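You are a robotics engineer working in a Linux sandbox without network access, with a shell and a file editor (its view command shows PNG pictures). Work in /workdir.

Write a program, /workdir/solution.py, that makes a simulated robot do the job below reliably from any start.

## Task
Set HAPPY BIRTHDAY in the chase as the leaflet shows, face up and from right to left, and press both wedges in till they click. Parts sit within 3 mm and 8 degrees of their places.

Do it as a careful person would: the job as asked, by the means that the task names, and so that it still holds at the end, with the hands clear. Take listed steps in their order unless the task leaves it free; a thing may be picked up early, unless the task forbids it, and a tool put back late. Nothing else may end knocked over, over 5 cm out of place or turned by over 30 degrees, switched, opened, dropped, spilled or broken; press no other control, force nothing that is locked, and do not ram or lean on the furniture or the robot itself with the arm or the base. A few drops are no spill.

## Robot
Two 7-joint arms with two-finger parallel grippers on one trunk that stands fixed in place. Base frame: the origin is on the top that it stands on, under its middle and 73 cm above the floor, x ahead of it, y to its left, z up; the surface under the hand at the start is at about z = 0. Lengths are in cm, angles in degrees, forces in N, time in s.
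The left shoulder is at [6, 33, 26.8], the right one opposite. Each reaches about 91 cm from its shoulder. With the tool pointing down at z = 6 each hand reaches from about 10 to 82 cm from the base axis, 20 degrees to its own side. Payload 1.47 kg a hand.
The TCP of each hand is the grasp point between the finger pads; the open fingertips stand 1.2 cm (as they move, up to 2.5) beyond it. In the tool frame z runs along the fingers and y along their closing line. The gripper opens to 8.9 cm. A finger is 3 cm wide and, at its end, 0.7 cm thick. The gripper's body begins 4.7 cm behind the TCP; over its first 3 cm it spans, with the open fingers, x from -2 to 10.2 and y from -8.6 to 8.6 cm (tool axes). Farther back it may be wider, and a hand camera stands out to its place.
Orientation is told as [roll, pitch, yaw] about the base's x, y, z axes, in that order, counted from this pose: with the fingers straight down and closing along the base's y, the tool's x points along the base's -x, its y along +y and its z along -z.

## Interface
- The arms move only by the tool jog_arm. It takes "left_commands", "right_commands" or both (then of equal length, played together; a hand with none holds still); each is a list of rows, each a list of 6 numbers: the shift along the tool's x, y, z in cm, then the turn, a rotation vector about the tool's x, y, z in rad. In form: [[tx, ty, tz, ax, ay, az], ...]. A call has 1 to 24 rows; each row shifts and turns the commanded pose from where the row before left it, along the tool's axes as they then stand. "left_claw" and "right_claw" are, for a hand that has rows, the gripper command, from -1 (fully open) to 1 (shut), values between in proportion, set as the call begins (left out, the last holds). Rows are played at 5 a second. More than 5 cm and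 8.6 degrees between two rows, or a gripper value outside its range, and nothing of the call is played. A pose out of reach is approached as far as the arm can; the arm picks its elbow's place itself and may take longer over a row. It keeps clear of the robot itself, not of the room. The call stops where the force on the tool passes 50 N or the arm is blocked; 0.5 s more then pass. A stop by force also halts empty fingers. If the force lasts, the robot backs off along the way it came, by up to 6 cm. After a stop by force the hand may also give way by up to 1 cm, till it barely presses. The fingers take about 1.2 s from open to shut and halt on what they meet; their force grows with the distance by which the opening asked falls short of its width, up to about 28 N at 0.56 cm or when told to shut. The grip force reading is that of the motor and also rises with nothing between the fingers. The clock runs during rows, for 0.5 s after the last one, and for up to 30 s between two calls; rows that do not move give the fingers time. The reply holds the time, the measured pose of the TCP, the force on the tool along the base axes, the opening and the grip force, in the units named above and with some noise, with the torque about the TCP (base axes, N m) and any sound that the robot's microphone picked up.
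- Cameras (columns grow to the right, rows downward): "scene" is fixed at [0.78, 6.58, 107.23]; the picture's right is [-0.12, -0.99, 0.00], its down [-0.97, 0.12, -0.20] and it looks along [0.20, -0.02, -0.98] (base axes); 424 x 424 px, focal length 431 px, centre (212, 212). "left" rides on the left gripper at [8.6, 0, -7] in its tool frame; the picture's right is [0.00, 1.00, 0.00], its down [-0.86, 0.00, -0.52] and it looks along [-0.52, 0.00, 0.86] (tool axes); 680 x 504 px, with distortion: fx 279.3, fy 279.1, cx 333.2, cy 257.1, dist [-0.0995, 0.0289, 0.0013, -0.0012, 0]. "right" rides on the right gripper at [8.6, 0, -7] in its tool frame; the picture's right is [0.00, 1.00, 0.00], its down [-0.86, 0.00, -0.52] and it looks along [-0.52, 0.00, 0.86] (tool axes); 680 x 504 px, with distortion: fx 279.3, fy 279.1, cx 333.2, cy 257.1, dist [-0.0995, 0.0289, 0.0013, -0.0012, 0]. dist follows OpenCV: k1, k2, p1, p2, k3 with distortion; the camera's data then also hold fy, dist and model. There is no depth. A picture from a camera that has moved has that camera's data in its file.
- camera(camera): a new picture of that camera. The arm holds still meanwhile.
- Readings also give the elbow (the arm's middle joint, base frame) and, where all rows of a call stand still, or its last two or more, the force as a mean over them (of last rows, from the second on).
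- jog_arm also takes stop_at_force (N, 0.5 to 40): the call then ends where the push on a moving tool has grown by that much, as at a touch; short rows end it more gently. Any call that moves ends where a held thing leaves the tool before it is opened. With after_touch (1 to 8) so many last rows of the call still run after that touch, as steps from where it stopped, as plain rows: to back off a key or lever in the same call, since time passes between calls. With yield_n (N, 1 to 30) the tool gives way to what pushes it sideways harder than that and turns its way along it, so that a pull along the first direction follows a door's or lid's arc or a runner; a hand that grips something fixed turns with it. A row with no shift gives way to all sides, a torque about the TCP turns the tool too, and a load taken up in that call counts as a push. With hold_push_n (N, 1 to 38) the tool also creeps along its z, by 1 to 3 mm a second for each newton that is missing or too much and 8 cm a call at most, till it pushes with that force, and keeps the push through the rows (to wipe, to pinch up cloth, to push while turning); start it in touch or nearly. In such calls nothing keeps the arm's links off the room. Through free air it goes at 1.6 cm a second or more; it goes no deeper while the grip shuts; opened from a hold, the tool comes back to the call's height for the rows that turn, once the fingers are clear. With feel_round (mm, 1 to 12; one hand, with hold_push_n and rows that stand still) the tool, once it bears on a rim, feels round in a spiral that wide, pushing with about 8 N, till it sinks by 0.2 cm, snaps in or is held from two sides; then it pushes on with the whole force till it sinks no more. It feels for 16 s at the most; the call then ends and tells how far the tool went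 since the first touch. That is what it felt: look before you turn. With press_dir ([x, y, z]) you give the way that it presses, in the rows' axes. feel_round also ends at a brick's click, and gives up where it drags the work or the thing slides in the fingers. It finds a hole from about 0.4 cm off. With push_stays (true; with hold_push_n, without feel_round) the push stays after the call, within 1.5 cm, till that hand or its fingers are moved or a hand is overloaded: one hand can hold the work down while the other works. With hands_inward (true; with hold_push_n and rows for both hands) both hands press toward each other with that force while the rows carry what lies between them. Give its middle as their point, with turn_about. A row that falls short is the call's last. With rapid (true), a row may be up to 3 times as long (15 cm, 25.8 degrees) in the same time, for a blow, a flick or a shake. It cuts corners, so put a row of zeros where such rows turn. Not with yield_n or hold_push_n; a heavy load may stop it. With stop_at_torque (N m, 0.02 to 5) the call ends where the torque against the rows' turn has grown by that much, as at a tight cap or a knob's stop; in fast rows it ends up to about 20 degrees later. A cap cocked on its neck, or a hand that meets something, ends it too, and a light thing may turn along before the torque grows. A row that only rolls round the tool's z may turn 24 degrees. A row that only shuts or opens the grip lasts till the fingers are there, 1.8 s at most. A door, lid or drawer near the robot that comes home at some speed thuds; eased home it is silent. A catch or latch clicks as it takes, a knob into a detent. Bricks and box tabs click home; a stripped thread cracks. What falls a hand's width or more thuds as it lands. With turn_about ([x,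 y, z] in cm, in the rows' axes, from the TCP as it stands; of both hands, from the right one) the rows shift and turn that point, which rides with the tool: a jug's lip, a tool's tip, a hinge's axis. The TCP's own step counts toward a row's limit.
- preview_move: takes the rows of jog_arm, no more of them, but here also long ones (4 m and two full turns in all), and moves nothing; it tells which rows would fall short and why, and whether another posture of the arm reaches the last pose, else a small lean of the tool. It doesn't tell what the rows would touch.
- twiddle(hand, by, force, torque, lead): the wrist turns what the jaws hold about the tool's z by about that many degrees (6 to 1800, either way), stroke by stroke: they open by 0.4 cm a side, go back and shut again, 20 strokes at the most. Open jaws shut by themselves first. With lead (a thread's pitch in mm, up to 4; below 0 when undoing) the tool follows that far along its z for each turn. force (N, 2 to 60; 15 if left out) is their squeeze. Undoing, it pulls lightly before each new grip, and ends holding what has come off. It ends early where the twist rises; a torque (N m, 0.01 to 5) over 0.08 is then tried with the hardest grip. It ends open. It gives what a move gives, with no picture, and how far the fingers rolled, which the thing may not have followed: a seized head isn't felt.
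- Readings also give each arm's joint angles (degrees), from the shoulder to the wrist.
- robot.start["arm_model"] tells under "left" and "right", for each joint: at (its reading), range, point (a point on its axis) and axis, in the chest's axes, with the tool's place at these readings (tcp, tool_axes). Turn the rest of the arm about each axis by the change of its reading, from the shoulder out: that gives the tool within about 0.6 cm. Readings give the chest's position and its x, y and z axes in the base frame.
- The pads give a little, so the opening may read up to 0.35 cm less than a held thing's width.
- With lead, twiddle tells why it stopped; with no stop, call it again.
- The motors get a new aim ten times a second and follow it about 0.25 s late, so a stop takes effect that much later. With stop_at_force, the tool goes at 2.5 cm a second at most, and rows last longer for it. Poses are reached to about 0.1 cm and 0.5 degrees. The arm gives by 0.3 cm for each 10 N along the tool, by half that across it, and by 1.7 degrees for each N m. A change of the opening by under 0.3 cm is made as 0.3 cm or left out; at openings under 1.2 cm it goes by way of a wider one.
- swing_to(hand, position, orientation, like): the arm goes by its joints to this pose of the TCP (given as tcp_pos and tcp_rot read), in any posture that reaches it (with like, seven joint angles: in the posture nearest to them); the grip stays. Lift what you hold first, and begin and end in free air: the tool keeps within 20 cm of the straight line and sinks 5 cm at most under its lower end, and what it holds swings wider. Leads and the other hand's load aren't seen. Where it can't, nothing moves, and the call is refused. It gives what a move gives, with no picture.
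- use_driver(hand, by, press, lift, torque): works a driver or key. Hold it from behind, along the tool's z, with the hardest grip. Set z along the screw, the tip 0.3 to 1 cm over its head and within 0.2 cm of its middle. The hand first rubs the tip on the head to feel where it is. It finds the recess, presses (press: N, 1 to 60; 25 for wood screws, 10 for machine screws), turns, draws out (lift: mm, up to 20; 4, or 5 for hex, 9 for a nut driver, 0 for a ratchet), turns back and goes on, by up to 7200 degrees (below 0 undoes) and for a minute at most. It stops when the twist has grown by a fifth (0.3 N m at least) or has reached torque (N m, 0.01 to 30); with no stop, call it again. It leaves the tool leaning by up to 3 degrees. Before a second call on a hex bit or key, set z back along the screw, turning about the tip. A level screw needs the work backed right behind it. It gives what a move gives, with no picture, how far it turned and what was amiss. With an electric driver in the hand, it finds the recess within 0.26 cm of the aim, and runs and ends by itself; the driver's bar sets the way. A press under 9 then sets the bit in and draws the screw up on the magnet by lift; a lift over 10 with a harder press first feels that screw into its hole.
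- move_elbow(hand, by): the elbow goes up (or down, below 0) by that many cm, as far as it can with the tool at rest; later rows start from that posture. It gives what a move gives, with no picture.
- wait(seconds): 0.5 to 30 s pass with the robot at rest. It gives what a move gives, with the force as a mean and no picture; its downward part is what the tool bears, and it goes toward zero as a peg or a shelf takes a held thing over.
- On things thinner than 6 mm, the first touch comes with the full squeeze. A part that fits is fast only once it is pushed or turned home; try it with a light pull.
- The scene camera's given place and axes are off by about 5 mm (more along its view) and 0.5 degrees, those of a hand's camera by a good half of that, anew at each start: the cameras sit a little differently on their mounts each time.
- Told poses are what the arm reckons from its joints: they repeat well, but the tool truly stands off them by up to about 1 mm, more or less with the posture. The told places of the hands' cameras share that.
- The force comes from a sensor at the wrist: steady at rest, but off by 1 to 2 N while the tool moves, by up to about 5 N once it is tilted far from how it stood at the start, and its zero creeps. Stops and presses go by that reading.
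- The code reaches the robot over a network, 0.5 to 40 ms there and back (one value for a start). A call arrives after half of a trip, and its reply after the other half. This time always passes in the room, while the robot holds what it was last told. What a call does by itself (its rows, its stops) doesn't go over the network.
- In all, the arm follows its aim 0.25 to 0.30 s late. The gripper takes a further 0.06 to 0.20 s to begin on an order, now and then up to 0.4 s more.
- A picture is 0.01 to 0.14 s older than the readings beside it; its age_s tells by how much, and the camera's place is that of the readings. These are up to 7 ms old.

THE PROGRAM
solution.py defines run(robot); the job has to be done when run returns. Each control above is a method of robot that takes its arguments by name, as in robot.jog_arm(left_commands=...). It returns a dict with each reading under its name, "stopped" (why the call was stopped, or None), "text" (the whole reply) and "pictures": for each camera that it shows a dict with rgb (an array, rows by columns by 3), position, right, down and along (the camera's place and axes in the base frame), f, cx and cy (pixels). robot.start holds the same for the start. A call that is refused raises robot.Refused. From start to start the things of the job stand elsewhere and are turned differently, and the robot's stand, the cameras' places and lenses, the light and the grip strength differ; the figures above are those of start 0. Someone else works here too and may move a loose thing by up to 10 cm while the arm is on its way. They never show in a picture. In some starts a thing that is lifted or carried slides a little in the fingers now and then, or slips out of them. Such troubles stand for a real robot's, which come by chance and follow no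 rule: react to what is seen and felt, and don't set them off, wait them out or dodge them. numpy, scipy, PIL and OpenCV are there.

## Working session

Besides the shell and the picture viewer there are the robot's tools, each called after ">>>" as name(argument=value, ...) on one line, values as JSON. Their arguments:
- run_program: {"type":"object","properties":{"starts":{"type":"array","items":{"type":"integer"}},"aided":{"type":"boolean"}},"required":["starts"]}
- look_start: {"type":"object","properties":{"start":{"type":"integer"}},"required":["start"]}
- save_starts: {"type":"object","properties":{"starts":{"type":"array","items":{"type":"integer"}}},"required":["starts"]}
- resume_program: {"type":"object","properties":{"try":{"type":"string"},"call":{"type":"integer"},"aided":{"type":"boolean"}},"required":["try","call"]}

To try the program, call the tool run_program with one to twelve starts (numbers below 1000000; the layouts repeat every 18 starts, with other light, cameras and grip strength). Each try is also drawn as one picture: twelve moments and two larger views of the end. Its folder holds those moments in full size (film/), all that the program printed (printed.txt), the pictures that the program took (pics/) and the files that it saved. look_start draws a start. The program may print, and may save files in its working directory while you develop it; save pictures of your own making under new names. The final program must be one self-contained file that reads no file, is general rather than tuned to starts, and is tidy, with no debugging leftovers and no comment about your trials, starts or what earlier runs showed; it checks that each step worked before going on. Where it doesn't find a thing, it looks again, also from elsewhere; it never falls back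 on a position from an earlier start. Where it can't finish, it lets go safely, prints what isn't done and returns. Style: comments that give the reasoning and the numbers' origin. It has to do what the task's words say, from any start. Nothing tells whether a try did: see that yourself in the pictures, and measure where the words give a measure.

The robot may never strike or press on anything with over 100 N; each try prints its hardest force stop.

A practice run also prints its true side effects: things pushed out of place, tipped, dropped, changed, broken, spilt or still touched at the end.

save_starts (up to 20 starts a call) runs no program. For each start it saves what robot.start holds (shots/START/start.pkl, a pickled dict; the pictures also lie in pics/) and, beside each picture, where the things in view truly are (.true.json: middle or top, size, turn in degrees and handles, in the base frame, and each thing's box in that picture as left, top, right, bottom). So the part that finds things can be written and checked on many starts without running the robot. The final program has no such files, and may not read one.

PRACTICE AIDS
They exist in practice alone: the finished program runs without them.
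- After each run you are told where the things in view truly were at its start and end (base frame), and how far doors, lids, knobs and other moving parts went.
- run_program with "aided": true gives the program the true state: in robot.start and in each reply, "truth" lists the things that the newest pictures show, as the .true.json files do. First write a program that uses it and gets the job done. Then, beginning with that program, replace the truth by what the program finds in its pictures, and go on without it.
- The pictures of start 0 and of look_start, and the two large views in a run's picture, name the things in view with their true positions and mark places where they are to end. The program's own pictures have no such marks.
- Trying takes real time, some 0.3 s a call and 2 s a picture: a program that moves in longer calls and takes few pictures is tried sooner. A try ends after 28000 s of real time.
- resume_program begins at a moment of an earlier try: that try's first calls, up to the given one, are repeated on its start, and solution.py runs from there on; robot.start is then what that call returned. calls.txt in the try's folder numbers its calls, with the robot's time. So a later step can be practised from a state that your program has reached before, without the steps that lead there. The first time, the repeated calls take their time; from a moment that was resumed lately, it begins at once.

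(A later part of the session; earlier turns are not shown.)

```bash
cd /workdir; cat parts/60_world.py
```

```text
# ---------------------------------------------------------------- what is known of the table

SURE = 0.62         # signs that are read rightly score 0.65 to 0.9, chance fits up to 0.6
OUTLINED = 0.36     # likewise for shapes that have only their outline to go by


def directions(azimuths, tilts):
    return [turn(EZ, azimuth) @ turn(EY, tilt) @ EZ for azimuth in azimuths for tilt in tilts]


class World:
    def __init__(self, robot):
        self.robot, self.readings = robot, robot.start
        self.hands = [Hand(self, "left"), Hand(self, "right")]
        self.hands[0].other, self.hands[1].other = self.hands[::-1]
        self.mat = self.chase = None
        self.loose = []         # Things that lie about
        self.set = []           # Things in the chase, posed in its frame
        self.doubts = []        # points where something lies that wasn't made out
        self.barred = []        # (hand, tool pose) that was tried in vain
        self.slack = {}         # how far left of its place each row's last block stands
        self.give = 0.0         # how much less than a part's width the opening reads
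        self.surveys = 0
        self.clicks = 0         # how many the microphone has picked up

    def chase_boxes(self):
        if self.chase is None:
            return []
        return SHAPES["chase"].boxes(self.chase) + [part.moved(self.chase).box for part in self.set]

    def obstacles(self, but=None):
        loose = [thing.box for thing in self.loose if thing is not but]
        doubts = [Box(Pose(point), (1.4, 1.4, 1.4)) for point in self.doubts]
        return MAST + furniture(self.mat) + self.chase_boxes() + loose + doubts

    def screens(self, but=None):
        """What can hide a loose part from the cameras."""
        return furniture(self.mat)[1:] + MAST + self.chase_boxes() + [t.box for t in self.loose if t is not but]

    # ---- looking

    def look_at(self, target, ways, distances, hands=None, size=2.5):
        """A picture of the target from one of the directions and distances, the first ones preferred."""
        wishes = [(target + distance * way, i / len(ways) + j / 2)
                  for i, way in enumerate(ways) for j, distance in enumerate(distances)]
        wishes = [wish for wish in wishes
                  if not any(box.hides(target, wish[0]) for box in furniture(self.mat) + MAST)]
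        poses, costs = [], []
        for yaw, lean in itertools.product(range(0, 360, 30), (-25, -10, 10, 30, 50)):
            R = tool_axes(yaw, lean)
            for eye, cost in wishes:
                x, y, z = (target - eye) @ R @ CAMERA.R
                # The picture spans 1.2 to each side and 0.9 up; from 0.1 down the fingers are in it.
                if abs(x) + size < 0.9 * z and -0.8 * z < y - size and y + size < 0.2 * z:
                    poses.append(Pose(eye - R @ CAMERA.p, R))
                    costs.append(cost + np.hypot(x, y) / z)
        order = np.argsort(costs)[:240]
        poses, costs, boxes = [poses[i] for i in order], np.array(costs)[order], self.obstacles()
        choices = []
        for hand in hands or self.hands:
            def judge(some, q):
                room = hand.room_for([poses[i] for i in some], q, [hand.gap] * len(q), boxes)
                return np.where(np.min(room, 0) > 1.5, 0, np.inf)
            q, cost = hand.postures(poses, (0, 35, -35), judge)
            cost += costs + abs(q - hand.joints).max(1) / 250 + 0.5 * (not hand.other.parked)
            choices += [(cost[i], hand, q[i], poses[i]) for i in np.argsort(cost)[:2] if np.isfinite(cost[i])]
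        for _, hand, q, pose in sorted(choices, key=lambda choice: choice[0]):
            try:
                hand.travel(q, pose)
                return hand.look()
            except Trouble as trouble:
                print(f"Looking from elsewhere: {trouble}")
        return None

    def overview(self):
        for hand in self.hands:
            hand.park()
        return [hand.look() for hand in self.hands]

    def get_bearings(self):
        """Finds the mat and the chase, calibrates both cameras on the chase, and lists the parts."""
        views = [View(self.robot.start["pictures"][hand.name], hand.gap, hand.mount) for hand in self.hands]
        anywhere = Pose((35, 0, 0)), 35, range(-30, 31, 2)          # all that the arms can reach
        self.mat = find_mat(views, *anywhere)
        views = self.overview()
        self.mat = find_mat(views, *anywhere)
        for hand, view in zip(self.hands, views):
            rgb, seen = view.sample(self.mat(plane_grid(np.arange(-14, 15), np.arange(-35, 36), MAT_TOP)))
            hand.gain[0] = np.exp(np.median(greenness(rgb[seen])) - MAT_GREEN)
            view.rgb *= hand.gain
        self.seek_chase(views)
        for hand in self.hands:
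            hand.grip(0)                                            # shut fingers hide the least
            views += self.calibrate(hand)
        self.mat = find_mat(views, self.mat, 2, np.arange(-2, 2.1, 0.4))
        self.survey(views)

    def seek_chase(self, views):
        pose, score = find_chase(views, self.mat.shifted((MAT_TOP + FLOOR) * EZ), 45, range(0, 360, 5))
        if score < 0.45:
            raise Trouble("the chase is nowhere to be seen")
        self.chase = find_chase(views, pose, 1, np.arange(-4, 4.1))[0]

    def calibrate(self, hand):
        views = []
        for first in (0, 45):
            for azimuth in range(first, 360, 90):
                ways = directions([azimuth + by for by in (0, 20, -20)], (28, 15))
                views.append(self.look_at(self.chase.p, ways, (21, 26), [hand], size=7))
            views = [view for view in views if view]
            chase = calibrate(views, self.chase, hand.mount)
            if chase:
                self.chase = chase
                return views
            self.seek_chase(self.overview())
        raise Trouble(f"the {hand.name} camera could not be calibrated")

    def survey(self, views):
        """Pictures of the whole mat and of the table between it and the robot, each time from other places."""
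        shift = min(self.surveys, 1) * turn(EZ, 150 * self.surveys) @ (7, 0, 0)
        self.surveys += 1
        targets = [self.mat((5, y, 0)) + shift for y in (-27, 27)] + [(14, y, 0) + shift for y in (-42, -17, 17, 42)]
        views = list(views)
        for target in sorted(targets, key=lambda target: target[1]):
            views.append(self.look_at(target, directions((0, 60, -60), (5, 20, 35)), (27, 33), size=8))
        views = [view for view in views if view]
        x, y = self.mat.p[:2]
        # Things are moved by 10 cm at most, so they stay about that near to the mat.
        self.update(views, (-3, x + MAT_HALF[0] + 3, y - MAT_HALF[1] - 16, y + MAT_HALF[1] + 16))
        self.settle_doubts()

    def views_of(self, views, corners, but=None):
        """Those of the views that show these points freely, the sharpest first."""
        screens, middle = self.screens(but), corners.mean(0)
        views = [view for view in views if view.shows(corners).mean() > 0.7
                 and not any(box.hides(middle, view.camera.p) and box.distance(middle) > 0 for box in screens)]
        return sorted(views, key=lambda view: np.linalg.norm(view.camera.p - middle) ** 2 / view.camera.p[2])

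    def update(self, views, area):
        """Takes what lies in an area (x0, x1, y0, y1) anew from the pictures."""
        def inside(point):
            return area[0] < point[0] < area[1] and area[2] < point[1] < area[3]

        points = []
        for thing in list(self.loose):
            seeing = self.views_of(views, thing.box.corners(), thing)
            if seeing and inside(thing.centre) and not self.confirm(thing, seeing[:2]):
                self.loose.remove(thing)
                points.append(thing.centre)
        self.doubts = [point for point in self.doubts
                       if not (inside(point) and self.views_of(views, point + box_corners(-np.ones(3), np.ones(3))))]
        if not any(thing.kind == "bar" for thing in self.loose + self.set) and not any(h.held for h in self.hands):
            bar = find_bar(views, self.mat.shifted(MAT_TOP * EZ), 45, range(0, 180, 4), self.mat, self.screens())
            self.loose += [bar] * bool(bar.score > OUTLINED)
        for point in points:
            self.recognise(views, point)
        known = [box.corners(0.5) for box in furniture(self.mat)[1:] + MAST + self.chase_boxes()]
        known += [thing.box.corners(0.6) for thing in self.loose] + [column(0, 0, 7, 5, 9)]
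        known += [column(*hand.chain.shoulder[:2], 7.3, 6, 27) for hand in self.hands]
        for strength, point in find_spots(views, self.mat, area, known):
            point = point + EZ * (ground(self.mat, point) + 1.1 - point[2])
            # The longer something is searched for, the fainter the spots that are looked into.
            faint = 0.28 * 0.7 ** (self.surveys - 1)
            if strength > 0.7 * faint and all(thing.box.distance(point) > 0.8 for thing in self.loose):
                if not self.recognise(views, point) and strength > faint:
                    self.doubts.append(point)

    def confirm(self, thing, views):
        """Whether a thing is still there; its pose is then brought up to date."""
        screens = self.screens(thing)
        if self.on_chase(thing):
            again = Thing(thing.kind, *fit(thing.shape, thing.pose, views, FREE / 10, screens, reach=2))
        elif thing.kind == "bar":
            again = find_bar(views, thing.pose, 1, range(-3, 4), self.mat, screens)
        elif thing.kind in SIGNS and thing.pose.R[2, 2] > 0.99:
            again = read_upright(views, thing.centre, self.mat, screens)
        else:
            again = Thing(thing.kind, *settled(thing.kind, thing.pose, views, self.mat, screens))
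        if again.kind != thing.kind or np.linalg.norm(again.centre - thing.centre) > 1.2:
            return False
        if again.score < (SURE if thing.kind in SIGNS and thing.pose.R[2, 2] > 0.99 else OUTLINED):
            return False
        # A symmetric part keeps the way round that it was first given.
        thing.pose = max((again.pose @ same for same in again.symmetries),
                         key=lambda pose: np.trace(pose.R.T @ thing.pose.R))
        thing.score = again.score
        return True

    def recognise(self, views, point):
        """Adds the upright block or the wedge that lies about a point, if there is one."""
        views = self.views_of(views, point + box_corners((-1.5, -1.5, -1), (1.5, 1.5, 1)))[:2]
        if not views:
            return None
        block = read_upright(views, point, self.mat, self.screens())
        if block.score > SURE + 0.08 * (block.kind == "I") and block.pose.R[2, 2] > 0.99:
            return self.add(block)
        wedge = read_wedge(views, point, self.mat, self.screens())
        return self.add(wedge) if wedge.score > OUTLINED else None

    def add(self, thing):
        """Two things can't share a place; the better seen one is kept."""
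        rivals = [other for other in self.loose if other.box.distance(thing.centre) < 0.4]
        if any(rival.score > thing.score for rival in rivals):
            return None
        self.loose = [other for other in self.loose if other not in rivals] + [thing]
        self.doubts = [point for point in self.doubts if thing.box.distance(point) > 1.2]
        return thing

    def look_round(self, point, first, tilts, distances, size=2.5):
        views = [self.look_at(point, directions([first + azimuth + by for by in (0, 20, -20)], tilts), distances, size=size)
                 for azimuth in range(0, 360, 90)]
        return [view for view in views if view]

    def examine(self, point, first=0.0):
        """Looks at a place from all sides, for a part that doesn't lie flat and face up."""
        views = self.look_round(point, first, (55, 42, 28), (17, 22))
        self.loose = [thing for thing in self.loose if np.linalg.norm((thing.centre - point)[:2]) > 1.2]
        self.doubts = [other for other in self.doubts if np.linalg.norm(other - point) > 1.2]
        if not views:
            return None
        screens = self.screens()
        wedge = read_wedge(views, point, self.mat, screens)
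        plain = find_outline(views, point, list(PLAIN), self.mat, screens)
        block = read_sides(views, plain.box, self.mat, screens)
        for thing, needed in ((block, SURE + 0.08 * (block.kind == "I")), (wedge, OUTLINED), (plain, OUTLINED)):
            if thing.score > needed:
                thing.examined = True
                return self.add(thing)
        return None

    def look_about(self, view, point, half=7.0):
        self.update([view], (point[0] - half, point[0] + half, point[1] - half, point[1] + half))

    def settle_doubts(self):
        """A close look from above at each doubtful place, and one from all sides if that won't do."""
        for point in list(self.doubts):
            if any(point is other for other in self.doubts):
                view = self.look_at(point, directions(range(0, 360, 60), (12, 25)), (17, 22))
                if view:
                    self.look_about(view, point, 4.0)
        for point in list(self.doubts):
            if any(point is other for other in self.doubts):
                self.examine(point)

    def on_edge(self, thing):
        """Whether it lies so near the mat's edge that it may lean on it."""
        return -0.4 < (abs(self.mat.local(thing.centre)[:2]) - MAT_HALF).max() < 2.0

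    def on_chase(self, thing):
        return Thing("chase", self.chase).box.distance(thing.centre * (1, 1, 0) + 2 * EZ) < 0.3

    def look_down(self, point, size=9.0):
        return self.look_at(point, directions(range(0, 360, 60), (10, 25)), (26, 32), size=size)

    def look_for_dropped(self, thing):
        """Searches below the place where a part was last held, and the chase if that is near."""
        point, before = thing.centre * (1, 1, 0) + 2 * EZ, len(self.loose)
        view = self.look_down(point)
        if view:
            self.look_about(view, point, 14)
        if len(self.loose) <= before and Thing("chase", self.chase).box.distance(point) < 12:
            self.search_chase(thing.kind, point)

    def search_chase(self, kind, near):
        """Looks the chase over from all sides for a part that is not in its place."""
        point = self.chase(np.clip(self.chase.local(near), (-7, -2, 2), (7, 2, 2)))
        views = self.look_round(point, bearing(self.chase.R[:, 0]) + 45, (42, 28), (20, 25), 5)
        views += filter(None, [self.look_at(point, directions(range(0, 360, 60), (5, 15)), (20, 25), size=7)])
        self.loose = [thing for thing in self.loose if not self.on_chase(thing)]
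        if kind in SIGNS:
            kind = min(PLAIN, key=lambda plain: abs(PLAIN[plain] - WIDTH[kind]))
        known = [part.moved(self.chase) for part in self.set] + self.loose
        thing = find_astray(views, kind, self.chase, self.mat, known)
        log("  astray", thing and (round(thing.score, 2), self.chase.local(thing.centre), rotvec(self.chase.R.T @ thing.pose.R)))
        if thing and thing.score > OUTLINED:
            self.add(thing)

    def look_again(self, thing):
        if self.on_chase(thing):
            self.search_chase(thing.kind, thing.centre)
        else:
            self.examine(thing.centre)

    def see_chase(self, view):
        """Brings the chase's pose up to date; tells whether it is about where it was."""
        screens = [part.moved(self.chase).box for part in self.set]
        pose, support = fit(SHAPES["chase"], self.chase, [view], (0.3, 0.3, 0.02, 0.05, 0.05, 0.5), screens, reach=4)
        log("  chase", round(support, 2), self.chase.offset_to(pose))
        # Where it is, 0.6 to 0.85 of its edges are borne out.
        if support > 0.45:
            self.chase = flat_pose(*pose.p[:2], MAT_TOP + FLOOR, bearing(pose.R[:, 0]))
        return support > 0.45

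    def follow_chase(self):
        """Finds the chase anew, for it may have been moved with all that is in it."""
        self.seek_chase(self.overview())
        view = self.look_down(self.chase.p)
        if view:
            self.chase = find_chase([view], self.chase, 1, np.arange(-3, 3.1, 0.5))[0]
        if not (view and self.see_chase(view)):
            raise Trouble("the chase can't be made out")

    def offset_of(self, part, view):
        """How far along its row a set part is seen from its place; None if it doesn't stand there."""
        home = self.chase @ part.pose
        screens = SHAPES["chase"].boxes(self.chase) + [other.moved(self.chase).box for other in self.set if other is not part]
        fits = [fit(part.shape, home @ Pose((x, 0, 0)), [view], (0.3, 0.1, 0.02, 0.5, 0.5, 2), screens, axes=home.R)
                for x in (0, -0.4, -0.8)]
        pose, support = max(fits, key=lambda one: one[1])
        off = home.offset_to(pose)
        log("  sits", part.kind, round(support, 2), part.kind in SIGNS and round(likeness(part.kind, pose, [view]), 2), off)
        # Parts that stand well have a support of 0.55 and more, and their signs a likeness of 0.75.
        good = support > 0.4 and (part.kind not in SIGNS or likeness(part.kind, pose, [view]) > 0.55)
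        return off[0] if good and abs(off[1]) < 0.3 and abs(off[5]) < 7 else None

    def see_set(self, part, view):
        """Whether the part that was just let go stands in its row; a second look is from above."""
        self.set.append(part)
        self.see_chase(view)
        off = self.offset_of(part, view)
        if off is None and (view := self.look_down(self.chase(part.pose.p), 5)):
            off = self.offset_of(part, view)
        if off is None:
            self.set.remove(part)
        elif part.kind in SIGNS:
            self.slack[np.sign(part.pose.p[1])] = min(0.0, off)
        return off is not None
```

```bash
cd /workdir; cat parts/70_plan.py
```

```text
# ---------------------------------------------------------------- choosing how to take a part

HOVER = 5.0         # the hand travels and looks this far above a grasp


class Grasp:
    """The tool's pose in a part's frame, from its closing line, its way in and its fingertips' middle."""

    def __init__(self, closing, approach, tip, width, cost=0.0, spare=1.3):
        self.tool = Pose(tip - approach * fingertip(width), np.c_[np.cross(closing, approach), closing, approach])
        self.width, self.opening, self.cost = width, round(width + spare, 2), cost


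@functools.cache
def setting_grasps(kind):
    """Grasps that leave the fingers clear when the part stands in its place.

    They close across the row, so the pads square the part to its channel, which is only
    0.1 cm wider than a block.
    """
    if kind == "bar":
        options = [(-EZ, (x, 0, 0.35), abs(x) / 3) for x in (0, 2.5, -2.5, 5, -5)]
    elif kind == "wedge":
        # It lies flat and has to stand, so the hand leans one way to take it and the other to
        # set it. One corner of the fingertips clears the mat by 0.2 cm, and their edge the bar's
        # end, 1.5 cm outside the wedge's middle.
        options = []
        for lean in (32, 40, 50):
            c, s = np.cos(np.radians(lean)), np.sin(np.radians(lean))
            corner = np.array([0.5, 0, BAR_HIGH + 0.1 + 2.0 * s / c])
            options.append((np.array([s, 0, -c]), corner - 1.5 * np.array([c, 0, s]), (lean - 32) / 10))
    else:
        # The fingertips end just above the bar. They are wider than a block, and must not
        # stand out on its right, where it goes against its neighbour.
        options = [(-EZ, (WIDTH[kind] / 2 - 1.6, 0, 1.05), 0.0)]
    width = 2 * SHAPES[kind].high[1]
    return [Grasp(side * EY, approach, np.array(tip), width, cost + tight, spare)
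            for approach, tip, cost in options for side in (1, -1) for spare, tight in ((1.3, 0), (0.6, 1.5))]


@functools.cache
def shifting_grasps(kind):
    """Grasps for taking a part elsewhere or tipping it over: across any axis, from any way."""
    shape, grasps = SHAPES[kind], []
    middle, half = (shape.low + shape.high) / 2, (shape.high - shape.low) / 2
    for axis, angle in itertools.product(np.eye(3)[half < 3], (0, 20, 35, 45, 55, 70)):
        for quarter in range(0, 360, 90):
            approach = turn(axis, angle + quarter) @ np.roll(axis, 1)
            edge, below = np.cross(axis, approach), abs(approach) > 0.5
            # As deep as leaves the fingertips' corners 0.25 cm above any face that it may lie on.
            deepest = min(0.4, *((half - 0.25 - 1.55 * abs(edge))[below] / abs(approach[below])))
            for less, spare in ((0, 1.3), (0.5, 0.7), (0.85, 0.6)):
                if half @ abs(approach) + deepest - less > 0.65:
                    grasps += [Grasp(side * axis, approach, middle + (deepest - less) * approach,
                                     2 * half @ axis, 3 * less, spare) for side in (1, -1)]
    return grasps


def reach(hand, tools, gaps, boxes, snug=False):
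    """Joint angles above each tool pose and the cost of working there, infinite where the hand
    can't. With snug, the fingers' room has been seen to by the choice of grasp."""
    tilt = np.degrees(np.arccos([np.clip(-tool.R[2, 2], -1, 1) for tool in tools]))
    some = [i for i, tool in enumerate(tools) if tilt[i] < 62 and abs(tool.R[2, 1]) < 0.6]
    above, cost = np.zeros((len(tools), 7)), np.full(len(tools), np.inf)
    if not some:
        return above, cost

    def judge(chosen, q):
        poses, wide = zip(*((tools[some[i]], gaps[some[i]]) for i in chosen))
        over = [lifted(pose, HOVER) for pose in poses]
        q_over, margin = hand.chain.inverse(over, seed=q)
        fingers, rest = np.minimum(hand.room_for(poses, q, wide, boxes), hand.room_for(over, q_over, wide, boxes))
        fingers = np.maximum(fingers, 1.0 if snug else -9)
        price = np.maximum(0, 1.5 - rest) + 2 * np.maximum(0, 0.5 - fingers)
        return np.where((margin > 2) & (fingers > 0.12) & (rest > 0), price, np.inf)

    q, cost[some] = hand.postures([tools[i] for i in some], judge=judge)
    above[some] = hand.chain.inverse([lifted(tools[i], HOVER) for i in some], seed=q)[0]
    return above, cost + tilt / 60


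@dataclasses.dataclass
class Move:
    """One carry of a part from start to goal, with the arm's postures above both."""
    cost: float
    hand: Hand
    grasp: Grasp
    start: Pose
    goal: Pose
    q_start: np.ndarray
    q_goal: np.ndarray
    final: bool


def tips_needed(kind, R):
    """How often a part that lies so must be tipped over before it can go into the chase."""
    if kind == "wedge":
        return int(abs(R[2, 0]) < 0.7)
    return 0 if R[2, 2] > 0.7 else 1 if R[2, 2] > -0.7 else 2


class Planner:
    """Finds the next carry of a part on its way to a goal, by way of free places on the mat."""

    def __init__(self, world, thing, goal=None):
        self.world, self.thing, self.goal = world, thing, goal
        self.boxes, self.memory = world.obstacles(but=thing), {}

    def reach(self, hand, pose, grasps, snug=False):
        key = (hand, pose.p.tobytes(), pose.R.tobytes(), id(grasps))
        if key not in self.memory:
            tools = [pose @ grasp.tool for grasp in grasps]
            q, cost = reach(hand, tools, [grasp.opening for grasp in grasps], self.boxes, snug)
            for who, bad in self.world.barred:
                offs = np.array([bad.offset_to(tool) for tool in tools])
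                cost[(who is hand) & (abs(offs[:, :3]).max(1) < 1) & (abs(offs[:, 3:]).max(1) < 7)] = np.inf
            self.memory[key] = q, cost
        return self.memory[key]

    def carries(self, start, goal, grasps, final=False):
        for hand in self.world.hands:
            q0, first = self.reach(hand, start, grasps)
            if np.isfinite(first).any():
                q1, last = self.reach(hand, goal, grasps, final)
                cost = first + last + [grasp.cost for grasp in grasps] + 0.3 * (not hand.other.parked)
                i = cost.argmin()
                if np.isfinite(cost[i]):
                    yield Move(cost[i], hand, grasps[i], start, goal, q0[i], q1[i], final)

    def direct(self, start):
        """The best carry straight into the chase. Of a symmetric part, any way round will do."""
        moves = [move for same in self.thing.symmetries
                 for move in self.carries(start @ same, self.goal, setting_grasps(self.thing.kind), True)]
        return min(moves, key=lambda move: move.cost, default=None)

    def free_places(self):
        """Places on the mat well apart, roomy and near to where both arms work at ease."""
        mat = self.world.mat
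        points = mat(plane_grid(np.arange(-12, 11, 1.5), np.arange(-33, 34, 1.5), MAT_TOP + 1)).reshape(-1, 3)
        room = np.min([box.distance(points) for box in self.boxes[:2] + self.boxes[3:]], 0)
        needed = np.linalg.norm(self.thing.box.half[:2]) + 1.5
        merit = np.where(room > needed, np.minimum(room, needed + 4) - np.linalg.norm(points - (36, 0, 2), axis=1) / 6, -np.inf)
        for _ in range(4):
            if np.isfinite(merit.max()):
                point = points[merit.argmax()]
                merit[np.linalg.norm(points - point, axis=1) < 12] = -np.inf
                yield point

    def stops(self, point, most_tips):
        """Poses in which the part may be put down at a point."""
        shape = self.thing.shape
        for rest, yaw in itertools.product(RESTS, range(0, 360, 45)):
            R = turn(EZ, yaw) @ rest
            # A wedge on its tip or the bar on its end would topple.
            steady = self.thing.kind not in ("wedge", "bar") or abs(R[2, 0 if self.thing.kind == "wedge" else 2]) > 0.9
            if steady and tips_needed(self.thing.kind, R) <= most_tips:
                pose = Pose(point - R @ (shape.low + shape.high) / 2, R)
                yield pose.shifted(EZ * (MAT_TOP - pose(shape.corners)[:, 2].min()))

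    def within(self, start, carries, places):
        """The first of the best so many carries that lead from a pose to the goal."""
        if carries == 1:
            return self.direct(start)
        best = None
        for stop in (stop for point in places for stop in self.stops(point, carries - 2)):
            turned = np.degrees(np.arccos(np.clip(start.R[2] @ stop.R[2], -1, 1)))
            if turned < 115:
                move = min(self.carries(start, stop, shifting_grasps(self.thing.kind)), key=lambda m: m.cost, default=None)
                after = move and (best is None or move.cost < best.cost) and self.within(stop, carries - 1, places)
                if after and (best is None or move.cost + after.cost < best.cost):
                    move.cost += after.cost
                    best = move
        return best

    def straight(self):
        pose = self.thing.pose
        # What leans is first set down flat, for the pads don't level it.
        if abs(pose.R[2]).max() > 0.99 and tips_needed(self.thing.kind, pose.R) == 0:
            return self.direct(pose)
        return None

    def roundabout(self):
        for carries in (2, 3, 4):
            for point in self.free_places():
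                move = self.within(self.thing.pose, carries, [point])
                if move:
                    return move
        return None

    def resting_place(self, hand, grasp):
        """Where a part that is already held can be put down: its pose and the posture above it."""
        grasps, choices = [grasp], []
        for point in self.free_places():
            for stop in self.stops(point, 2):
                q, cost = self.reach(hand, stop, grasps)
                choices.append((cost[0] + 3 * tips_needed(self.thing.kind, stop.R), stop, q[0]))
        cost, stop, q = min(choices, key=lambda choice: choice[0], default=(np.inf, None, None))
        return (stop, q) if np.isfinite(cost) else None

    def aside(self, tipped=False):
        """A carry to a free place, where the part can be seen and taken from all sides."""
        pose = self.thing.pose
        for point in self.free_places():
            moves = [move for stop in self.stops(point, 2) if (abs(pose.R[2] @ stop.R[2]) < 0.7) == tipped
                     for move in self.carries(pose, stop, shifting_grasps(self.thing.kind))]
            if moves:
                return min(moves, key=lambda move: move.cost)
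        return None


def places():
    """The parts in the leaflet's order, posed in the chase's frame."""
    parts, wedges = [Thing("bar", Pose())], []
    for side, signs in ((1, ("star", *"HAPPY", "star")), (-1, "BIRTHDAY")):
        right, y = BED[0], side * (BED[1] + 0.8) / 2            # midway between the bar and the rim
        for sign in signs:
            parts.append(Thing(sign, Pose((right - WIDTH[sign] / 2, y, 0))))
            right -= WIDTH[sign]
        wedges.append(Thing("wedge", Pose(((right - BED[0]) / 2, y, 0))))
    return parts + wedges
```

```bash
cd /workdir; cat parts/80_job.py; cat dev/debug.py; cat dev/build.py
```

```text
# ---------------------------------------------------------------- handling one part

class Carry:
    """Takes a part and puts it down or sets it in the chase, as a Move says."""

    def __init__(self, world, thing, move):
        self.world, self.thing, self.move = world, thing, move
        self.hand, self.grasp = move.hand, move.grasp

    def go_above(self, pose, q):
        tool = pose @ self.grasp.tool
        try:
            self.hand.travel(q, lifted(tool, HOVER))
        except Trouble as trouble:
            if not isinstance(trouble, Dropped):
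                self.world.barred.append((self.hand, tool))
            raise

    def pick(self):
        """Takes the part. Gives False, with the hand clear, where the plan no longer fits."""
        world, hand, grasp, thing, move = self.world, self.hand, self.grasp, self.thing, self.move
        thing.pose = move.start
        self.go_above(move.start, move.q_start)
        hand.grip(grasp.opening)
        # Somebody may have moved it, or put something in the way, since it was last seen.
        world.look_about(hand.look(), thing.centre)
        off = move.start.offset_to(thing.pose)
        log("pick", thing.kind, hand.name, thing in world.loose, round(thing.score, 2), off, thing.centre, move.final, round(move.cost, 1))
        if thing not in world.loose or np.linalg.norm(off[:3]) > 1.0 or np.linalg.norm(off[3:]) > 8:
            return False
        tool = thing.pose @ grasp.tool
        fingers, rest = hand.room_for([tool], move.q_start[None], [grasp.opening], world.obstacles(but=thing))
        if fingers[0] < 0.03 or rest[0] < -0.3 or not hand.can_follow(lifted(tool, 2.2), tool):
            world.barred.append((hand, tool))
            return False
        hand.arrive(lifted(tool, 2.6), step=1.5)
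        blocked = hand.move(tool, step=0.4, stop_at_force=5)
        if not blocked:
            hand.grip(0)
        log("  gripped", blocked, hand.gap, grasp.width)
        # A raised sign adds 0.15 cm to a block, and a wrong guess of its side at least 0.3.
        # Where it is only taken elsewhere, to be looked at again, that doesn't matter.
        if blocked or abs(hand.gap - grasp.width - 0.05) > (0.17 if move.final else 0.5):
            self.let_go()
            world.barred.append((hand, tool))
            world.look_again(thing)
            return False
        if move.final and not thing.gauged:
            thing.gauged = True
            if hand.gap + world.give > (WIDTH["star"] + ROW_DEPTH) / 2:
                thing.pose = thing.pose @ flat_pose(0, 0, 0, 90)
                self.let_go()
                return False
        if thing.kind == "bar":
            world.give = grasp.width - hand.gap
        world.loose.remove(thing)
        # The pads centre and square it; between them it stays as the hand came to stand.
        hand.held = thing.moved(tool.nudged(tool.offset_to(hand.pose) * (1, 0, 1, 0, 1, 0)).inverse())
        hand.arrive(lifted(tool, HOVER), step=1.5)
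        return True

    def let_go(self, spare=1.3):
        hand = self.hand
        hand.held = None
        hand.grip(min(hand.gap + spare, self.grasp.opening))
        hand.move(lifted(hand.aim, HOVER), step=1.5)

    def see_held(self, view):
        """Where the part sits between the pads. How far it is from the camera can't be told."""
        held, tool = self.hand.held, view.tool
        gripped, closing = tool @ held.pose, tool.R[:, 1]
        self.sight = unit(np.cross(closing, np.cross(tool(held.centre) - view.camera.p, closing)))
        axes = np.c_[np.cross(closing, self.sight), closing, self.sight]
        pose, support = fit(held.shape, gripped, [view], (0.15, 0.05, 0.01, 0.1, 0.5, 0.1), axes=axes)
        first, middle = support, tool(held.centre)
        sink = -unit(EZ - closing * closing[2])
        for slide, tilt in itertools.product((0, 0.4, 0.8, -0.3), (0, -10, 10)):
            about = spin(tilt * closing)
            guess = Pose(middle + about @ (gripped.p - middle) + slide * sink, about @ gripped.R)
            other, more = fit(held.shape, guess, [view], (0.3, 0.05, 0.01, 0.1, 4, 0.1), reach=4, axes=axes)
            # A freer fit always gains a little, so it has to gain more than that.
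            if more > max(support, first + 0.12):
                pose, support = other, more
        log("  held", round(first, 2), round(support, 2), gripped.offset_to(pose))
        held.pose = tool.inverse() @ pose
        view.paint(view.open, held.moved(tool).box.corners(0.3), 0)
        return support

    def put_down(self, goal, q):
        """Lowers the part till it touches the mat."""
        world, hand = self.world, self.hand
        self.go_above(goal, q)
        view = hand.look()
        self.see_held(view)
        world.look_about(view, goal.p)
        if min((thing.box.distance(goal(self.thing.shape.points)).min() for thing in world.loose), default=9) < 1:
            raise Trouble("something has been put where the part was to go")
        tool = goal @ hand.held.pose.inverse()
        if np.linalg.norm(rotvec(tool.R.T @ hand.aim.R)) > 12:
            tool = goal @ self.grasp.tool
        # It stops short of the mat where the part has slid up, by no more than the fingertips' room.
        spare = tool(finger_points(hand.gap)[:, :3])[:, 2].min() - MAT_TOP - 0.05
        hand.move(lifted(tool, -np.clip(spare, 0, 0.3)), step=0.4, stop_at_force=4)
        thing = hand.held.moved(hand.pose)
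        log("  put", goal.offset_to(thing.pose))
        self.let_go()
        thing.pose = Pose(thing.pose.p + EZ * (goal.p[2] - thing.pose.p[2]), goal.R)
        world.add(thing)

    def put_away(self):
        """Puts the part on any free place, as it now sits in the fingers."""
        self.grasp = copy.copy(self.grasp)
        self.grasp.tool = self.hand.held.pose.inverse()
        place = Planner(self.world, self.hand.held).resting_place(self.hand, self.grasp)
        if place is None:
            raise Trouble(f"there is no place to put the {self.thing.kind} down")
        self.put_down(*place)

    # ---- in the chase

    def at(self, x, y, z):
        """The tool's pose with the part so far from its place, along the chase's axes."""
        return self.home.shifted(self.world.chase.R @ (x, y, z))

    def where(self, pose=None):
        return ((pose or self.hand.pose).p - self.home.p) @ self.world.chase.R

    def feel(self, step, force, x=None, y=None, z=None):
        """Moves along the chase's axes until it gets there or the part touches something."""
        goal = [now if wish is None else wish for now, wish in zip(self.where(self.hand.aim), (x, y, z))]
        stopped = self.hand.move(self.at(*goal), step=step, stop_at_force=force)
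        log("    feel", np.array(goal), stopped, self.where(), "F", self.hand.force @ self.world.chase.R)
        return stopped

    def set_in(self, place):
        world, hand = self.world, self.hand
        self.go_above(self.move.goal, self.move.q_goal)
        view = hand.look()
        support = self.see_held(view)
        if not world.see_chase(view):
            raise ChaseMoved("the chase is not where it was")
        self.home = world.chase @ place.pose @ hand.held.pose.inverse()
        if support < 0.4 or np.linalg.norm(rotvec(self.home.R.T @ hand.aim.R)) > 15:
            raise Trouble(f"the {place.kind} has turned in the fingers")
        if place.kind == "bar":
            self.lay_bar()
        else:
            self.lower_into_row(place)
        # The fingers open only a little, for the other row stands 1.6 cm away.
        self.let_go(0.55)

    def lay_bar(self):
        """Its notches leave 0.05 cm all round, less than the arm's aim, so it is felt in."""
        self.hand.arrive(self.at(0, 0, RIM + 0.7))
        self.feel(0.15, 4, z=0)
        for _ in range(4):
            # With one end still on the rim its middle would stand 0.45 cm high.
            if self.where()[2] < 0.2:
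                return
            self.hand.move(self.hand.aim, hold_push_n=6, feel_round=3)
            log("    felt", self.where())
        raise Trouble("the bar does not go into its notches")

    def find_rim(self, x, y, lowest):
        """Sets the part on the rim, which tells how far from the camera it sits in the fingers."""
        self.hand.arrive(self.at(x, y, TYPE_HIGH + 0.7), step=1.5)
        touched = self.feel(0.25, 4, z=lowest)
        low = self.where()[2] - RIM
        # The neighbour's top is 1.25 cm above the rim, more than a part slides.
        if touched and -0.45 < low < 0.85:
            shift = self.sight * low / self.sight[2]
            self.hand.held.pose = self.hand.held.pose.shifted(-shift @ self.hand.pose.R)
            self.home = self.home.shifted(shift)
            return True
        return False

    def lowest(self):
        """The part's height where the fingertips are 0.1 cm above the bar."""
        tips = self.world.chase.local(self.home(finger_points(self.hand.gap)[:, :3]))
        return max(0.05, BAR_HIGH + 0.1 - tips[tips[:, 0] > -9.4, 2].min())

    def lower_into_row(self, place):
        """The bar stands 0.5 cm above the rim, so a part can find its channel by touching it."""
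        hand, out, wedge = self.hand, np.sign(place.pose.p[1]), place.kind == "wedge"
        # The last block of a row has 1.5 cm to spare, and comes down in the middle of that.
        slack = self.world.slack.get(out, 0.0)
        left = slack - 0.4 if wedge else slack / 2 - 0.7
        for attempt in range(4):
            if not self.find_rim(left, 0.35 * out, self.lowest()):
                left -= 0.3 * (self.where()[2] > BAR_HIGH)
                hand.move(lifted(hand.aim, 1.0))
                continue
            hand.arrive(self.at(left, 0.35 * out, RIM + 0.2))
            self.feel(0.06, 3.5, y=-0.35 * out)
            # The channel is 0.1 cm wider than the part, and this centres it.
            y = self.where(hand.aim)[1] + 0.05 * out
            # Its slot is 0.14 cm wider than a wedge, which finds it by touching the last block.
            if wedge:
                self.feel(0.08, 4, x=0.3, y=y)
            lowest = self.lowest()
            self.feel(0.15, 6, x=self.where(hand.aim)[0] - 0.07 * wedge, y=y, z=lowest)
            if self.where()[2] < (RIM - 0.15 if wedge else min(lowest + 0.2, RIM - 0.15)):
                break
            hand.move(lifted(hand.aim, 1.0))
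        else:
            raise Trouble(f"the {place.kind} does not go into its row")
        # Sliding to the right also closes any gap further along the row.
        for _ in range(2):
            if not wedge and self.where()[0] < -0.15:
                self.feel(0.08, 4, x=0.3)


# ---------------------------------------------------------------- the job

class Job:
    def __init__(self, robot):
        self.world = World(robot)
        self.carry = None
        self.chores = []        # what has to be seen to before the work goes on
        self.clicked = []       # the wedges that have been heard to click

    def plan(self, place):
        """The next carry toward filling a place, as (thing, move), or None after a look round."""
        world, goal = self.world, self.world.chase @ place.pose
        for thing in filter(world.on_chase, world.loose):
            move = Planner(world, thing).aside() or Planner(world, thing).aside(tipped=True)
            return (thing, move) if move else self.make_room(thing)
        things = [thing for thing in world.loose if thing.kind == place.kind]
        if not things:
            return self.search(place.kind)
        planners = [Planner(world, thing, goal) for thing in things]
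        choices = [(planner.thing, planner.straight()) for planner in planners]
        choices = [choice for choice in choices if choice[1]]
        if choices:
            thing, move = min(choices, key=lambda choice: choice[1].cost - choice[0].gauged)
        else:
            thing, move = next(((p.thing, move) for p in planners if (move := p.roundabout())), (things[0], None))
        if not thing.examined and (thing.kind == "wedge" or world.on_edge(thing)):
            world.examine(thing.centre, bearing(thing.pose.R[:, 1]))
            return None
        return (thing, move) if move else self.make_room(thing)

    def make_room(self, thing):
        """For a part that can't be taken: a closer look, or its nearest neighbour is moved away."""
        world = self.world
        log("make room", thing.kind, thing.centre, world.doubts)
        if world.doubts:
            return world.settle_doubts()
        for other in sorted(world.loose, key=lambda other: other.box.distance(thing.centre)):
            if other is not thing and other.box.distance(thing.centre) < 7:
                move = Planner(world, other).aside()
                if move:
                    return other, move
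        world.barred.clear()
        world.look_again(thing)
        raise Trouble(f"neither hand can take the {thing.kind}")

    def search(self, kind):
        """A missing block may be one whose sign couldn't be seen; else the table is searched anew."""
        world = self.world
        log("looking for", kind, [t.kind for t in world.loose], world.doubts)
        if world.doubts:
            return world.settle_doubts()
        plain = [thing for thing in world.loose if thing.kind in PLAIN and kind in SIGNS]
        for thing in sorted(plain, key=lambda thing: abs(PLAIN[thing.kind] - WIDTH[kind])):
            if not thing.examined:
                world.examine(thing.centre)
                return None
            # If no sign shows from any side, it lies on it.
            move = Planner(world, thing).aside(tipped=True) or Planner(world, thing).aside()
            if move:
                thing.examined = False
                return thing, move
        world.survey(world.overview())
        return None

    def step(self, place):
        """One look or one carry toward filling a place."""
        world, chosen = self.world, self.plan(place)
        if chosen:
            carry = self.carry = Carry(world, *chosen)
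            if not carry.pick():
                return
            if not carry.move.final:
                carry.put_down(carry.move.goal, carry.move.q_goal)
                return
            clicks = world.clicks
            carry.set_in(place)
            if not world.see_set(place, carry.hand.look()):
                self.chores.append(functools.partial(world.search_chase, place.kind, world.chase(place.pose.p)))
            elif world.clicks > clicks and place.kind == "wedge":
                self.clicked.append(place)

    def press(self, wedge):
        """Presses a wedge home with the shut fingertips."""
        world = self.world
        head = (world.chase @ wedge.pose)((0, 0, wedge.shape.high[2]))
        # Shut, the fingertips have about the shape of the wedge's head.
        tools = [Pose(head + fingertip(0) * EZ, tool_axes(bearing(world.chase.R[:, 0]) + yaw)) for yaw in (90, -90)]
        choices = []
        for hand in world.hands:
            above, cost = reach(hand, tools, [0.0] * len(tools), world.obstacles(), snug=True)
            choices += [(price + abs(q - hand.joints).max() / 200, hand, q, tool) for price, q, tool in zip(cost, above, tools)]
        price, hand, q, tool = min(choices, key=lambda choice: choice[0])
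        if not np.isfinite(price):
            raise Trouble("neither hand can reach the wedge")
        hand.grip(0)
        hand.travel(q, lifted(tool, HOVER))
        before = world.chase
        if not world.see_chase(hand.look()):
            raise ChaseMoved("the chase is not where it was")
        tool, clicks = world.chase @ before.inverse() @ tool, world.clicks
        hand.arrive(lifted(tool, 2.6))
        hand.move(lifted(tool, -0.2), step=0.25, stop_at_force=3)
        log("  wedge top", hand.pose.p - tool.p)
        # On its catch it stands 0.1 cm high, and with its tip on the rim 0.9.
        seated = hand.pose.p[2] - tool.p[2] < 0.7
        # It clicks only under a straight push, so the tool gives way to any force from the side.
        for push in (10, 18, 26, 32, 38, 38) if seated else ():
            if world.clicks == clicks:
                hand.move(hand.aim, rests=6, hold_push_n=push, yield_n=2)
                log("  press", push, hand.pose.p - tool.p, hand.force, world.readings.get("heard"))
        hand.aim = hand.pose
        hand.move(lifted(tool, HOVER))
        if world.clicks > clicks:
            self.clicked.append(wedge)
        elif not seated:
            world.set.remove(wedge)
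            world.search_chase("wedge", head)
        else:
            raise Trouble("the wedge has not clicked")

    def done(self, place):
        return place in (self.clicked if place.kind == "wedge" else self.world.set)

    def persist(self, goal_reached, action, tries):
        """Repeats an action, and between tries sees to whatever went wrong. Tells whether it worked."""
        world = self.world
        for _ in range(tries):
            try:
                if self.carry and self.carry.hand.held:
                    self.carry.put_away()
                elif self.chores:
                    self.chores[0]()
                    del self.chores[0]
                elif goal_reached():
                    return True
                else:
                    action()
            except Trouble as trouble:
                print(f"Trying again: {trouble}")
                log("TROUBLE", trouble)
                if isinstance(trouble, Dropped):
                    log("DROPPED", trouble.thing.centre, world.chase.local(trouble.thing.centre))
                    self.chores.append(functools.partial(world.look_for_dropped, trouble.thing))
                elif isinstance(trouble, ChaseMoved):
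                    self.chores.append(world.follow_chase)
        return False

    def fill(self, place):
        def action():
            (self.press if place in self.world.set else self.step)(place)
        return self.persist(lambda: self.done(place), action, 30)

    def work(self):
        world, parts = self.world, places()
        if self.persist(lambda: world.surveys > 0, world.get_bearings, 4):
            log([(t.kind, round(float(t.score), 2)) for t in self.world.loose], self.world.doubts)
            # The leaflet's order is kept, so the work ends at a part that can't be set.
            if all(self.fill(place) for place in parts):
                view = world.look_down(world.chase.p)
                world.see_chase(view)
                for part in parts:
                    world.offset_of(part, view)
        self.chores.clear()
        self.persist(lambda: all(hand.parked for hand in world.hands), world.overview, 5)
        missing = [place.kind for place in parts if not self.done(place)]
        print(f"Not done: {', '.join(missing)}." if missing else "HAPPY BIRTHDAY is set and both wedges have clicked.")


def run(robot):
    Job(robot).work()
import pickle, traceback
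np.set_printoptions(precision=2, suppress=True, linewidth=200)
_state = dict(world=None, pics=[], calls=0)
def log(*a):
    w = _state['world']
    print('[%d p%d %.0fs]' % (_state['calls'], len(_state['pics']), w.readings['time'] if w else 0), *a, file=_state['log'], flush=True)
_USUAL = {'time', 'stopped', 'text', 'pictures', 'truth', 'chest position', 'chest axes'}
class _Robot:
    def __init__(s, r): s.r = r; s.start = r.start; s.Refused = r.Refused
    def __getattr__(s, k):
        f = getattr(s.r, k)
        def g(**kw):
            _state['calls'] += 1
            try: rep = f(**kw)
            except s.Refused as e: log('   ! refused', k, str(e)[:200]); raise
            if k == 'camera':
                p = dict(rep['pictures'][kw['camera']]); p['rgb'] = cv2.imencode('.png', p['rgb'])[1]
                w = _state['world']; h = [h for h in w.hands if h.name == kw['camera']][0]
                pk = lambda T: (T.p, T.R) if T is not None else None
                p.update(joints=[x.joints for x in w.hands], hand=h.name, gap=h.gap + 0.25*bool(h.held), mount=h.mount.copy(), gain=h.gain.copy(), truth=rep.get('truth'), chase=pk(w.chase), mat=pk(w.mat),
                         held=h.held and (h.held.kind, pk(h.held.pose)), set=[(t.kind, pk(t.pose)) for t in w.set], loose=[(t.kind, pk(t.pose)) for t in w.loose], doubts=list(w.doubts))
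                _state['pics'].append(p)
            else:
                new = {x: rep[x] for x in rep if x not in _USUAL and not x.startswith(('left', 'right', 'stopped', 'the '))} if k != 'preview_move' else {}
                if new or (rep.get('stopped') and 'as much as was asked' not in rep['stopped']): log('   !', k, rep.get('stopped'), new)
            return rep
        return g
_init = World.__init__
def _world_init(self, robot):
    _state['world'] = self; _init(self, robot)
World.__init__ = _world_init
_run = run
def run(robot):
    _state.update(pics=[], calls=0, log=open('log.txt','w'))
    try: _run(_Robot(robot))
    except Exception: log(traceback.format_exc()); print(traceback.format_exc()[-200:])
    log('end')
    pickle.dump(dict(pics=_state['pics']), open('pics.pkl', 'wb'))
import sys,glob
parts=sorted(glob.glob('/workdir/parts/*.py'))
extra=sys.argv[1:]
open('/workdir/solution.py','w').write(''.join(open(p).read() for p in parts)+''.join('\n\n'+open(p).read() for p in extra))
```

```bash
cd /workdir; ls runs | tail -8; ls runs/021_start13; grep -n swing_to runs/021_start13/calls.txt | sed -n '20,24p' | cut -c1-330; tail -3 runs/021_start13/calls.txt | cut -c1-300; for s in 0 2 6 13; do echo $s $(grep -c refused runs/021_start$s/log.txt) $(grep -c swing_to runs/021_start$s/calls.txt); done; grep -h refused runs/021_start*/log.txt | sed 's/.*refused//' | cut -c1-150 | sed 's/[0-9.-]\+/N/g' | sort | uniq -c; cat dev/replay.py; cat dev/show.sh; nproc
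```

```text
018_start0
019_start16
019_start3
020_start3
021_start0
021_start13
021_start2
021_start6
calls.txt
film
film.png
log.txt
pics
pics.pkl
printed.txt
solution.py
38:38 64.4 s swing_to
40:40 67.4 s swing_to
41:41 69.5 s swing_to
43:43 72.7 s swing_to
44:44 74.5 s swing_to
1048 1992.8 s swing_to
1049 1992.9 s camera
1050 1992.9 s camera
0 16 114
2 3 207
6 0 35
13 27 437
     46  swing_to it found no way there; nothing moved
"""world_at(run, i): a World as it was when picture i was taken (no robot)"""
import sys; sys.path.insert(0,'/workdir/dev')
from sheet import *
G=lib(); globals().update(G); G['log']=print
np.set_printoptions(precision=2,suppress=True,linewidth=200)
class Fake: pass
def world_at(run,i,V=None):
    V=V or runviews(run,G); v=V[i]; n=int(run.split('start')[1])%18
    r=Fake(); r.start=dict(pickle.load(open(f'/workdir/shots/{n}/start.pkl','rb'))); w=World(r)
    for h in w.hands: r.start[h.name+'_joint angles']=h.waiting
    w.readings=r.start; w.mat,w.chase,w.loose,w.set,w.doubts=v.mat,v.chase,list(v.loose),list(v.set),list(v.doubts)
    return w,V
#!/bin/bash
# show.sh RUN [grep pattern]
f=$(ls -d runs/$1*| head -1)/log.txt
sed 's/  */ /g; s/\[ /[/g; s/ \]/]/g; s/0\. /0 /g; s/-0 /0 /g' $f | grep '^\[' | grep -E "${2:-.}" | cut -c1-${3:-170}
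2
```

```bash
cd /workdir; dev/show.sh 021_start0 . 130 | grep -v -E "feel|chase|sits|held|gripped" | head -70; python3 - <<'E'
import re,collections
L=[l.split() for l in open('/workdir/runs/021_start2/calls.txt') if l[0].isdigit()]
t=0;d=collections.defaultdict(list)
for l in L:
    d[l[3]].append(float(l[1])-t); t=float(l[1])
import numpy as np
for k,v in d.items(): print(k,len(v),round(sum(v)),np.percentile(v,[0,10,50,90,100]).round(1))
E
```

```text
[52 p22 82s] [('bar', 0.63), ('wedge', 0.74), ('wedge', 0.74), ('star', 0.76), ('B', 0.7), ('A', 0.79), ('P', 0.65), ('R', 0.67), 
[56 p23 89s] pick bar left True 0.77 [0.06 -0.13 0 0 0 0.3] [48.06 11.74 1.6] True 0.3
[66 p24 106s] felt [0 -0.07 -0.07]
[72 p26 116s] pick star left True 0.77 [0.07 -0.02 0 0 0 0.48] [37.66 -14.5 1.97] True 0.0
[91 p29 149s] pick H left True 0.82 [-0.03 0.02 0 0 0 -0.27] [41.63 29.79 1.97] True 0.0
[111 p32 178s] pick A right True 0.83 [-0.02 -0.02 0 0 0 0.88] [15.8 7.94 1.07] True 1.1
[130 p35 204s] pick P right True 0.76 [0.09 0.05 0 0 0 2.1] [46.56 -30.29 1.97] True 0.0
[149 p38 232s] pick P right True 0.84 [-0.05 0.12 0 0 0 -0.23] [38.63 23.2 1.97] True 0.0
[167 p40 258s] ! refused swing_to it found no way there; nothing moved
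[169 p40 259s] ! refused swing_to it found no way there; nothing moved
[170 p40 259s] TROUBLE the right arm has no way there
[172 p40 261s] ! refused swing_to it found no way there; nothing moved
[174 p40 263s] ! refused swing_to it found no way there; nothing moved
[176 p40 264s] ! refused swing_to it found no way there; nothing moved
[177 p40 264s] TROUBLE the right arm has no way there
[180 p40 270s] ! refused swing_to it found no way there; nothing moved
[184 p41 272s] pick Y left True 0.84 [-0.11 -0.01 0 0 0 0.52] [9.47 11.6 1.07] True 2.5
[206 p44 307s] pick star right True 0.86 [0.04 0.03 0 0 0 -0.27] [21.82 34.41 1.97] True 0.8
[225 p47 336s] pick B right True 0.79 [-0.09 -0.13 0 0 0 -0.15] [32.9 32.73 1.97] True 0.4
[244 p50 363s] pick I right True 0.78 [-0.11 0.05 0 0 0 -0.69] [43.49 -20.48 1.97] True 0.0
[264 p53 394s] pick R left True 0.64 [0.08 0.04 0 0 0 0.81] [21.98 -14.63 1.97] True 0.7
[283 p56 423s] pick T left True 0.8 [-0.12 0.01 0 0 0 -0.16] [21.97 -28. 1.97] True 0.5
[303 p59 452s] pick H right True 0.75 [0.01 -0.03 0 0 0 -0.43] [46.17 -34.79 1.97] True 0.3
[322 p62 486s] pick D right True 0.79 [-0.02 -0.02 0 0 0 0.88] [39.15 -36.66 1.97] True 0.3
[341 p65 512s] pick A right True 0.83 [0.07 0.01 0 0 0 -1.47] [32.17 -36.71 1.97] True 1.3
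[359 p67 542s] ! refused swing_to it found no way there; nothing moved
[361 p67 543s] ! refused swing_to it found no way there; nothing moved
[363 p67 544s] ! refused swing_to it found no way there; nothing moved
[364 p67 544s] TROUBLE the right arm has no way there
[366 p67 552s] ! refused swing_to it found no way there; nothing moved
[369 p67 555s] ! refused swing_to it found no way there; nothing moved
[371 p67 556s] ! refused swing_to it found no way there; nothing moved
[372 p67 556s] TROUBLE the right arm has no way there
[375 p68 564s] pick Y right True 0.81 [-0.02 -0.07 0 0 0 -0.42] [10.5 19.19 1.07] False 1.7
[384 p69 580s] put [0.01 -0.05 -0.03 0.03 -0.08 0.16]
[389 p70 590s] pick Y right True 0.7 [0.04 -0.09 0 0 0 0.58] [43.14 -0.64 1.97] True 0.0
[418 p77 639s] pick wedge left True 0.69 [0 -0.09 0.02 -0.13 -0.01 -0.] [31.73 17.43 1.6] True 3.5
[424 p77 644s] ! refused swing_to it found no way there; nothing moved
[425 p77 644s] ! refused swing_to it found no way there; nothing moved
[427 p77 646s] ! refused swing_to it found no way there; nothing moved
[429 p77 647s] TROUBLE the wedge slipped out of the fingers
[429 p77 647s] DROPPED [25.79 12.79 9.03] [-11.35 -7.7 7.03]
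[443 p83 673s] pick wedge left True 0.71 [0 -0.01 -0.04 0.28 0.01 0.] [36.06 15.68 1.6] True 2.9
[449 p83 679s] ! refused swing_to it found no way there; nothing moved
[466 p86 706s] wedge top [-0.04 -0.02 0.1]
[467 p86 708s] press 10 [-0.03 -0.04 0.09] [0 0.8 7.6] None
[468 p86 710s] press 18 [0 -0.06 0.07] [-0.4 0.9 16.5] None
[469 p86 710s] ! jog_arm None {'heard': 'snap'}
[469 p86 712s] press 26 [0.01 -0.03 -0.03] [-0.6 1.1 25.4] snap
[482 p91 744s] pick wedge right True 0.66 [0 0.06 -0.01 0.6 0 -0.] [24.08 14.65 1.6] False 2.3
[491 p92 758s] put [-0.02 0 0.05 0.1 -0.09 -0.15]
[497 p93 767s] pick wedge right True 0.64 [0 0.07 0.04 0.04 0 -0.] [43.17 -0.58 1.6] True 2.1
[520 p96 802s] wedge top [0.01 -0.02 0.12]
[521 p96 804s] press 10 [0.04 -0.07 0.09] [-0.7 1.9 10.1] None
[522 p96 806s] press 18 [0.08 -0.06 0.08] [-1.9 1.1 17.9] None
[523 p96 806s] ! jog_arm None {'heard': 'snap'}
[523 p96 808s] press 26 [0.06 -0.02 -0.02] [-2.5 3. 27.9] snap
[529 p99 812s] end
swing_to 207 829 [ 0.9  1.7  2.9  7.  34.4]
camera 173 2 [0.  0.  0.  0.1 0.1]
jog_arm 343 560 [0.7 0.9 1.4 2.9 3.8]
preview_move 32 6 [0.  0.1 0.2 0.3 0.6]
```

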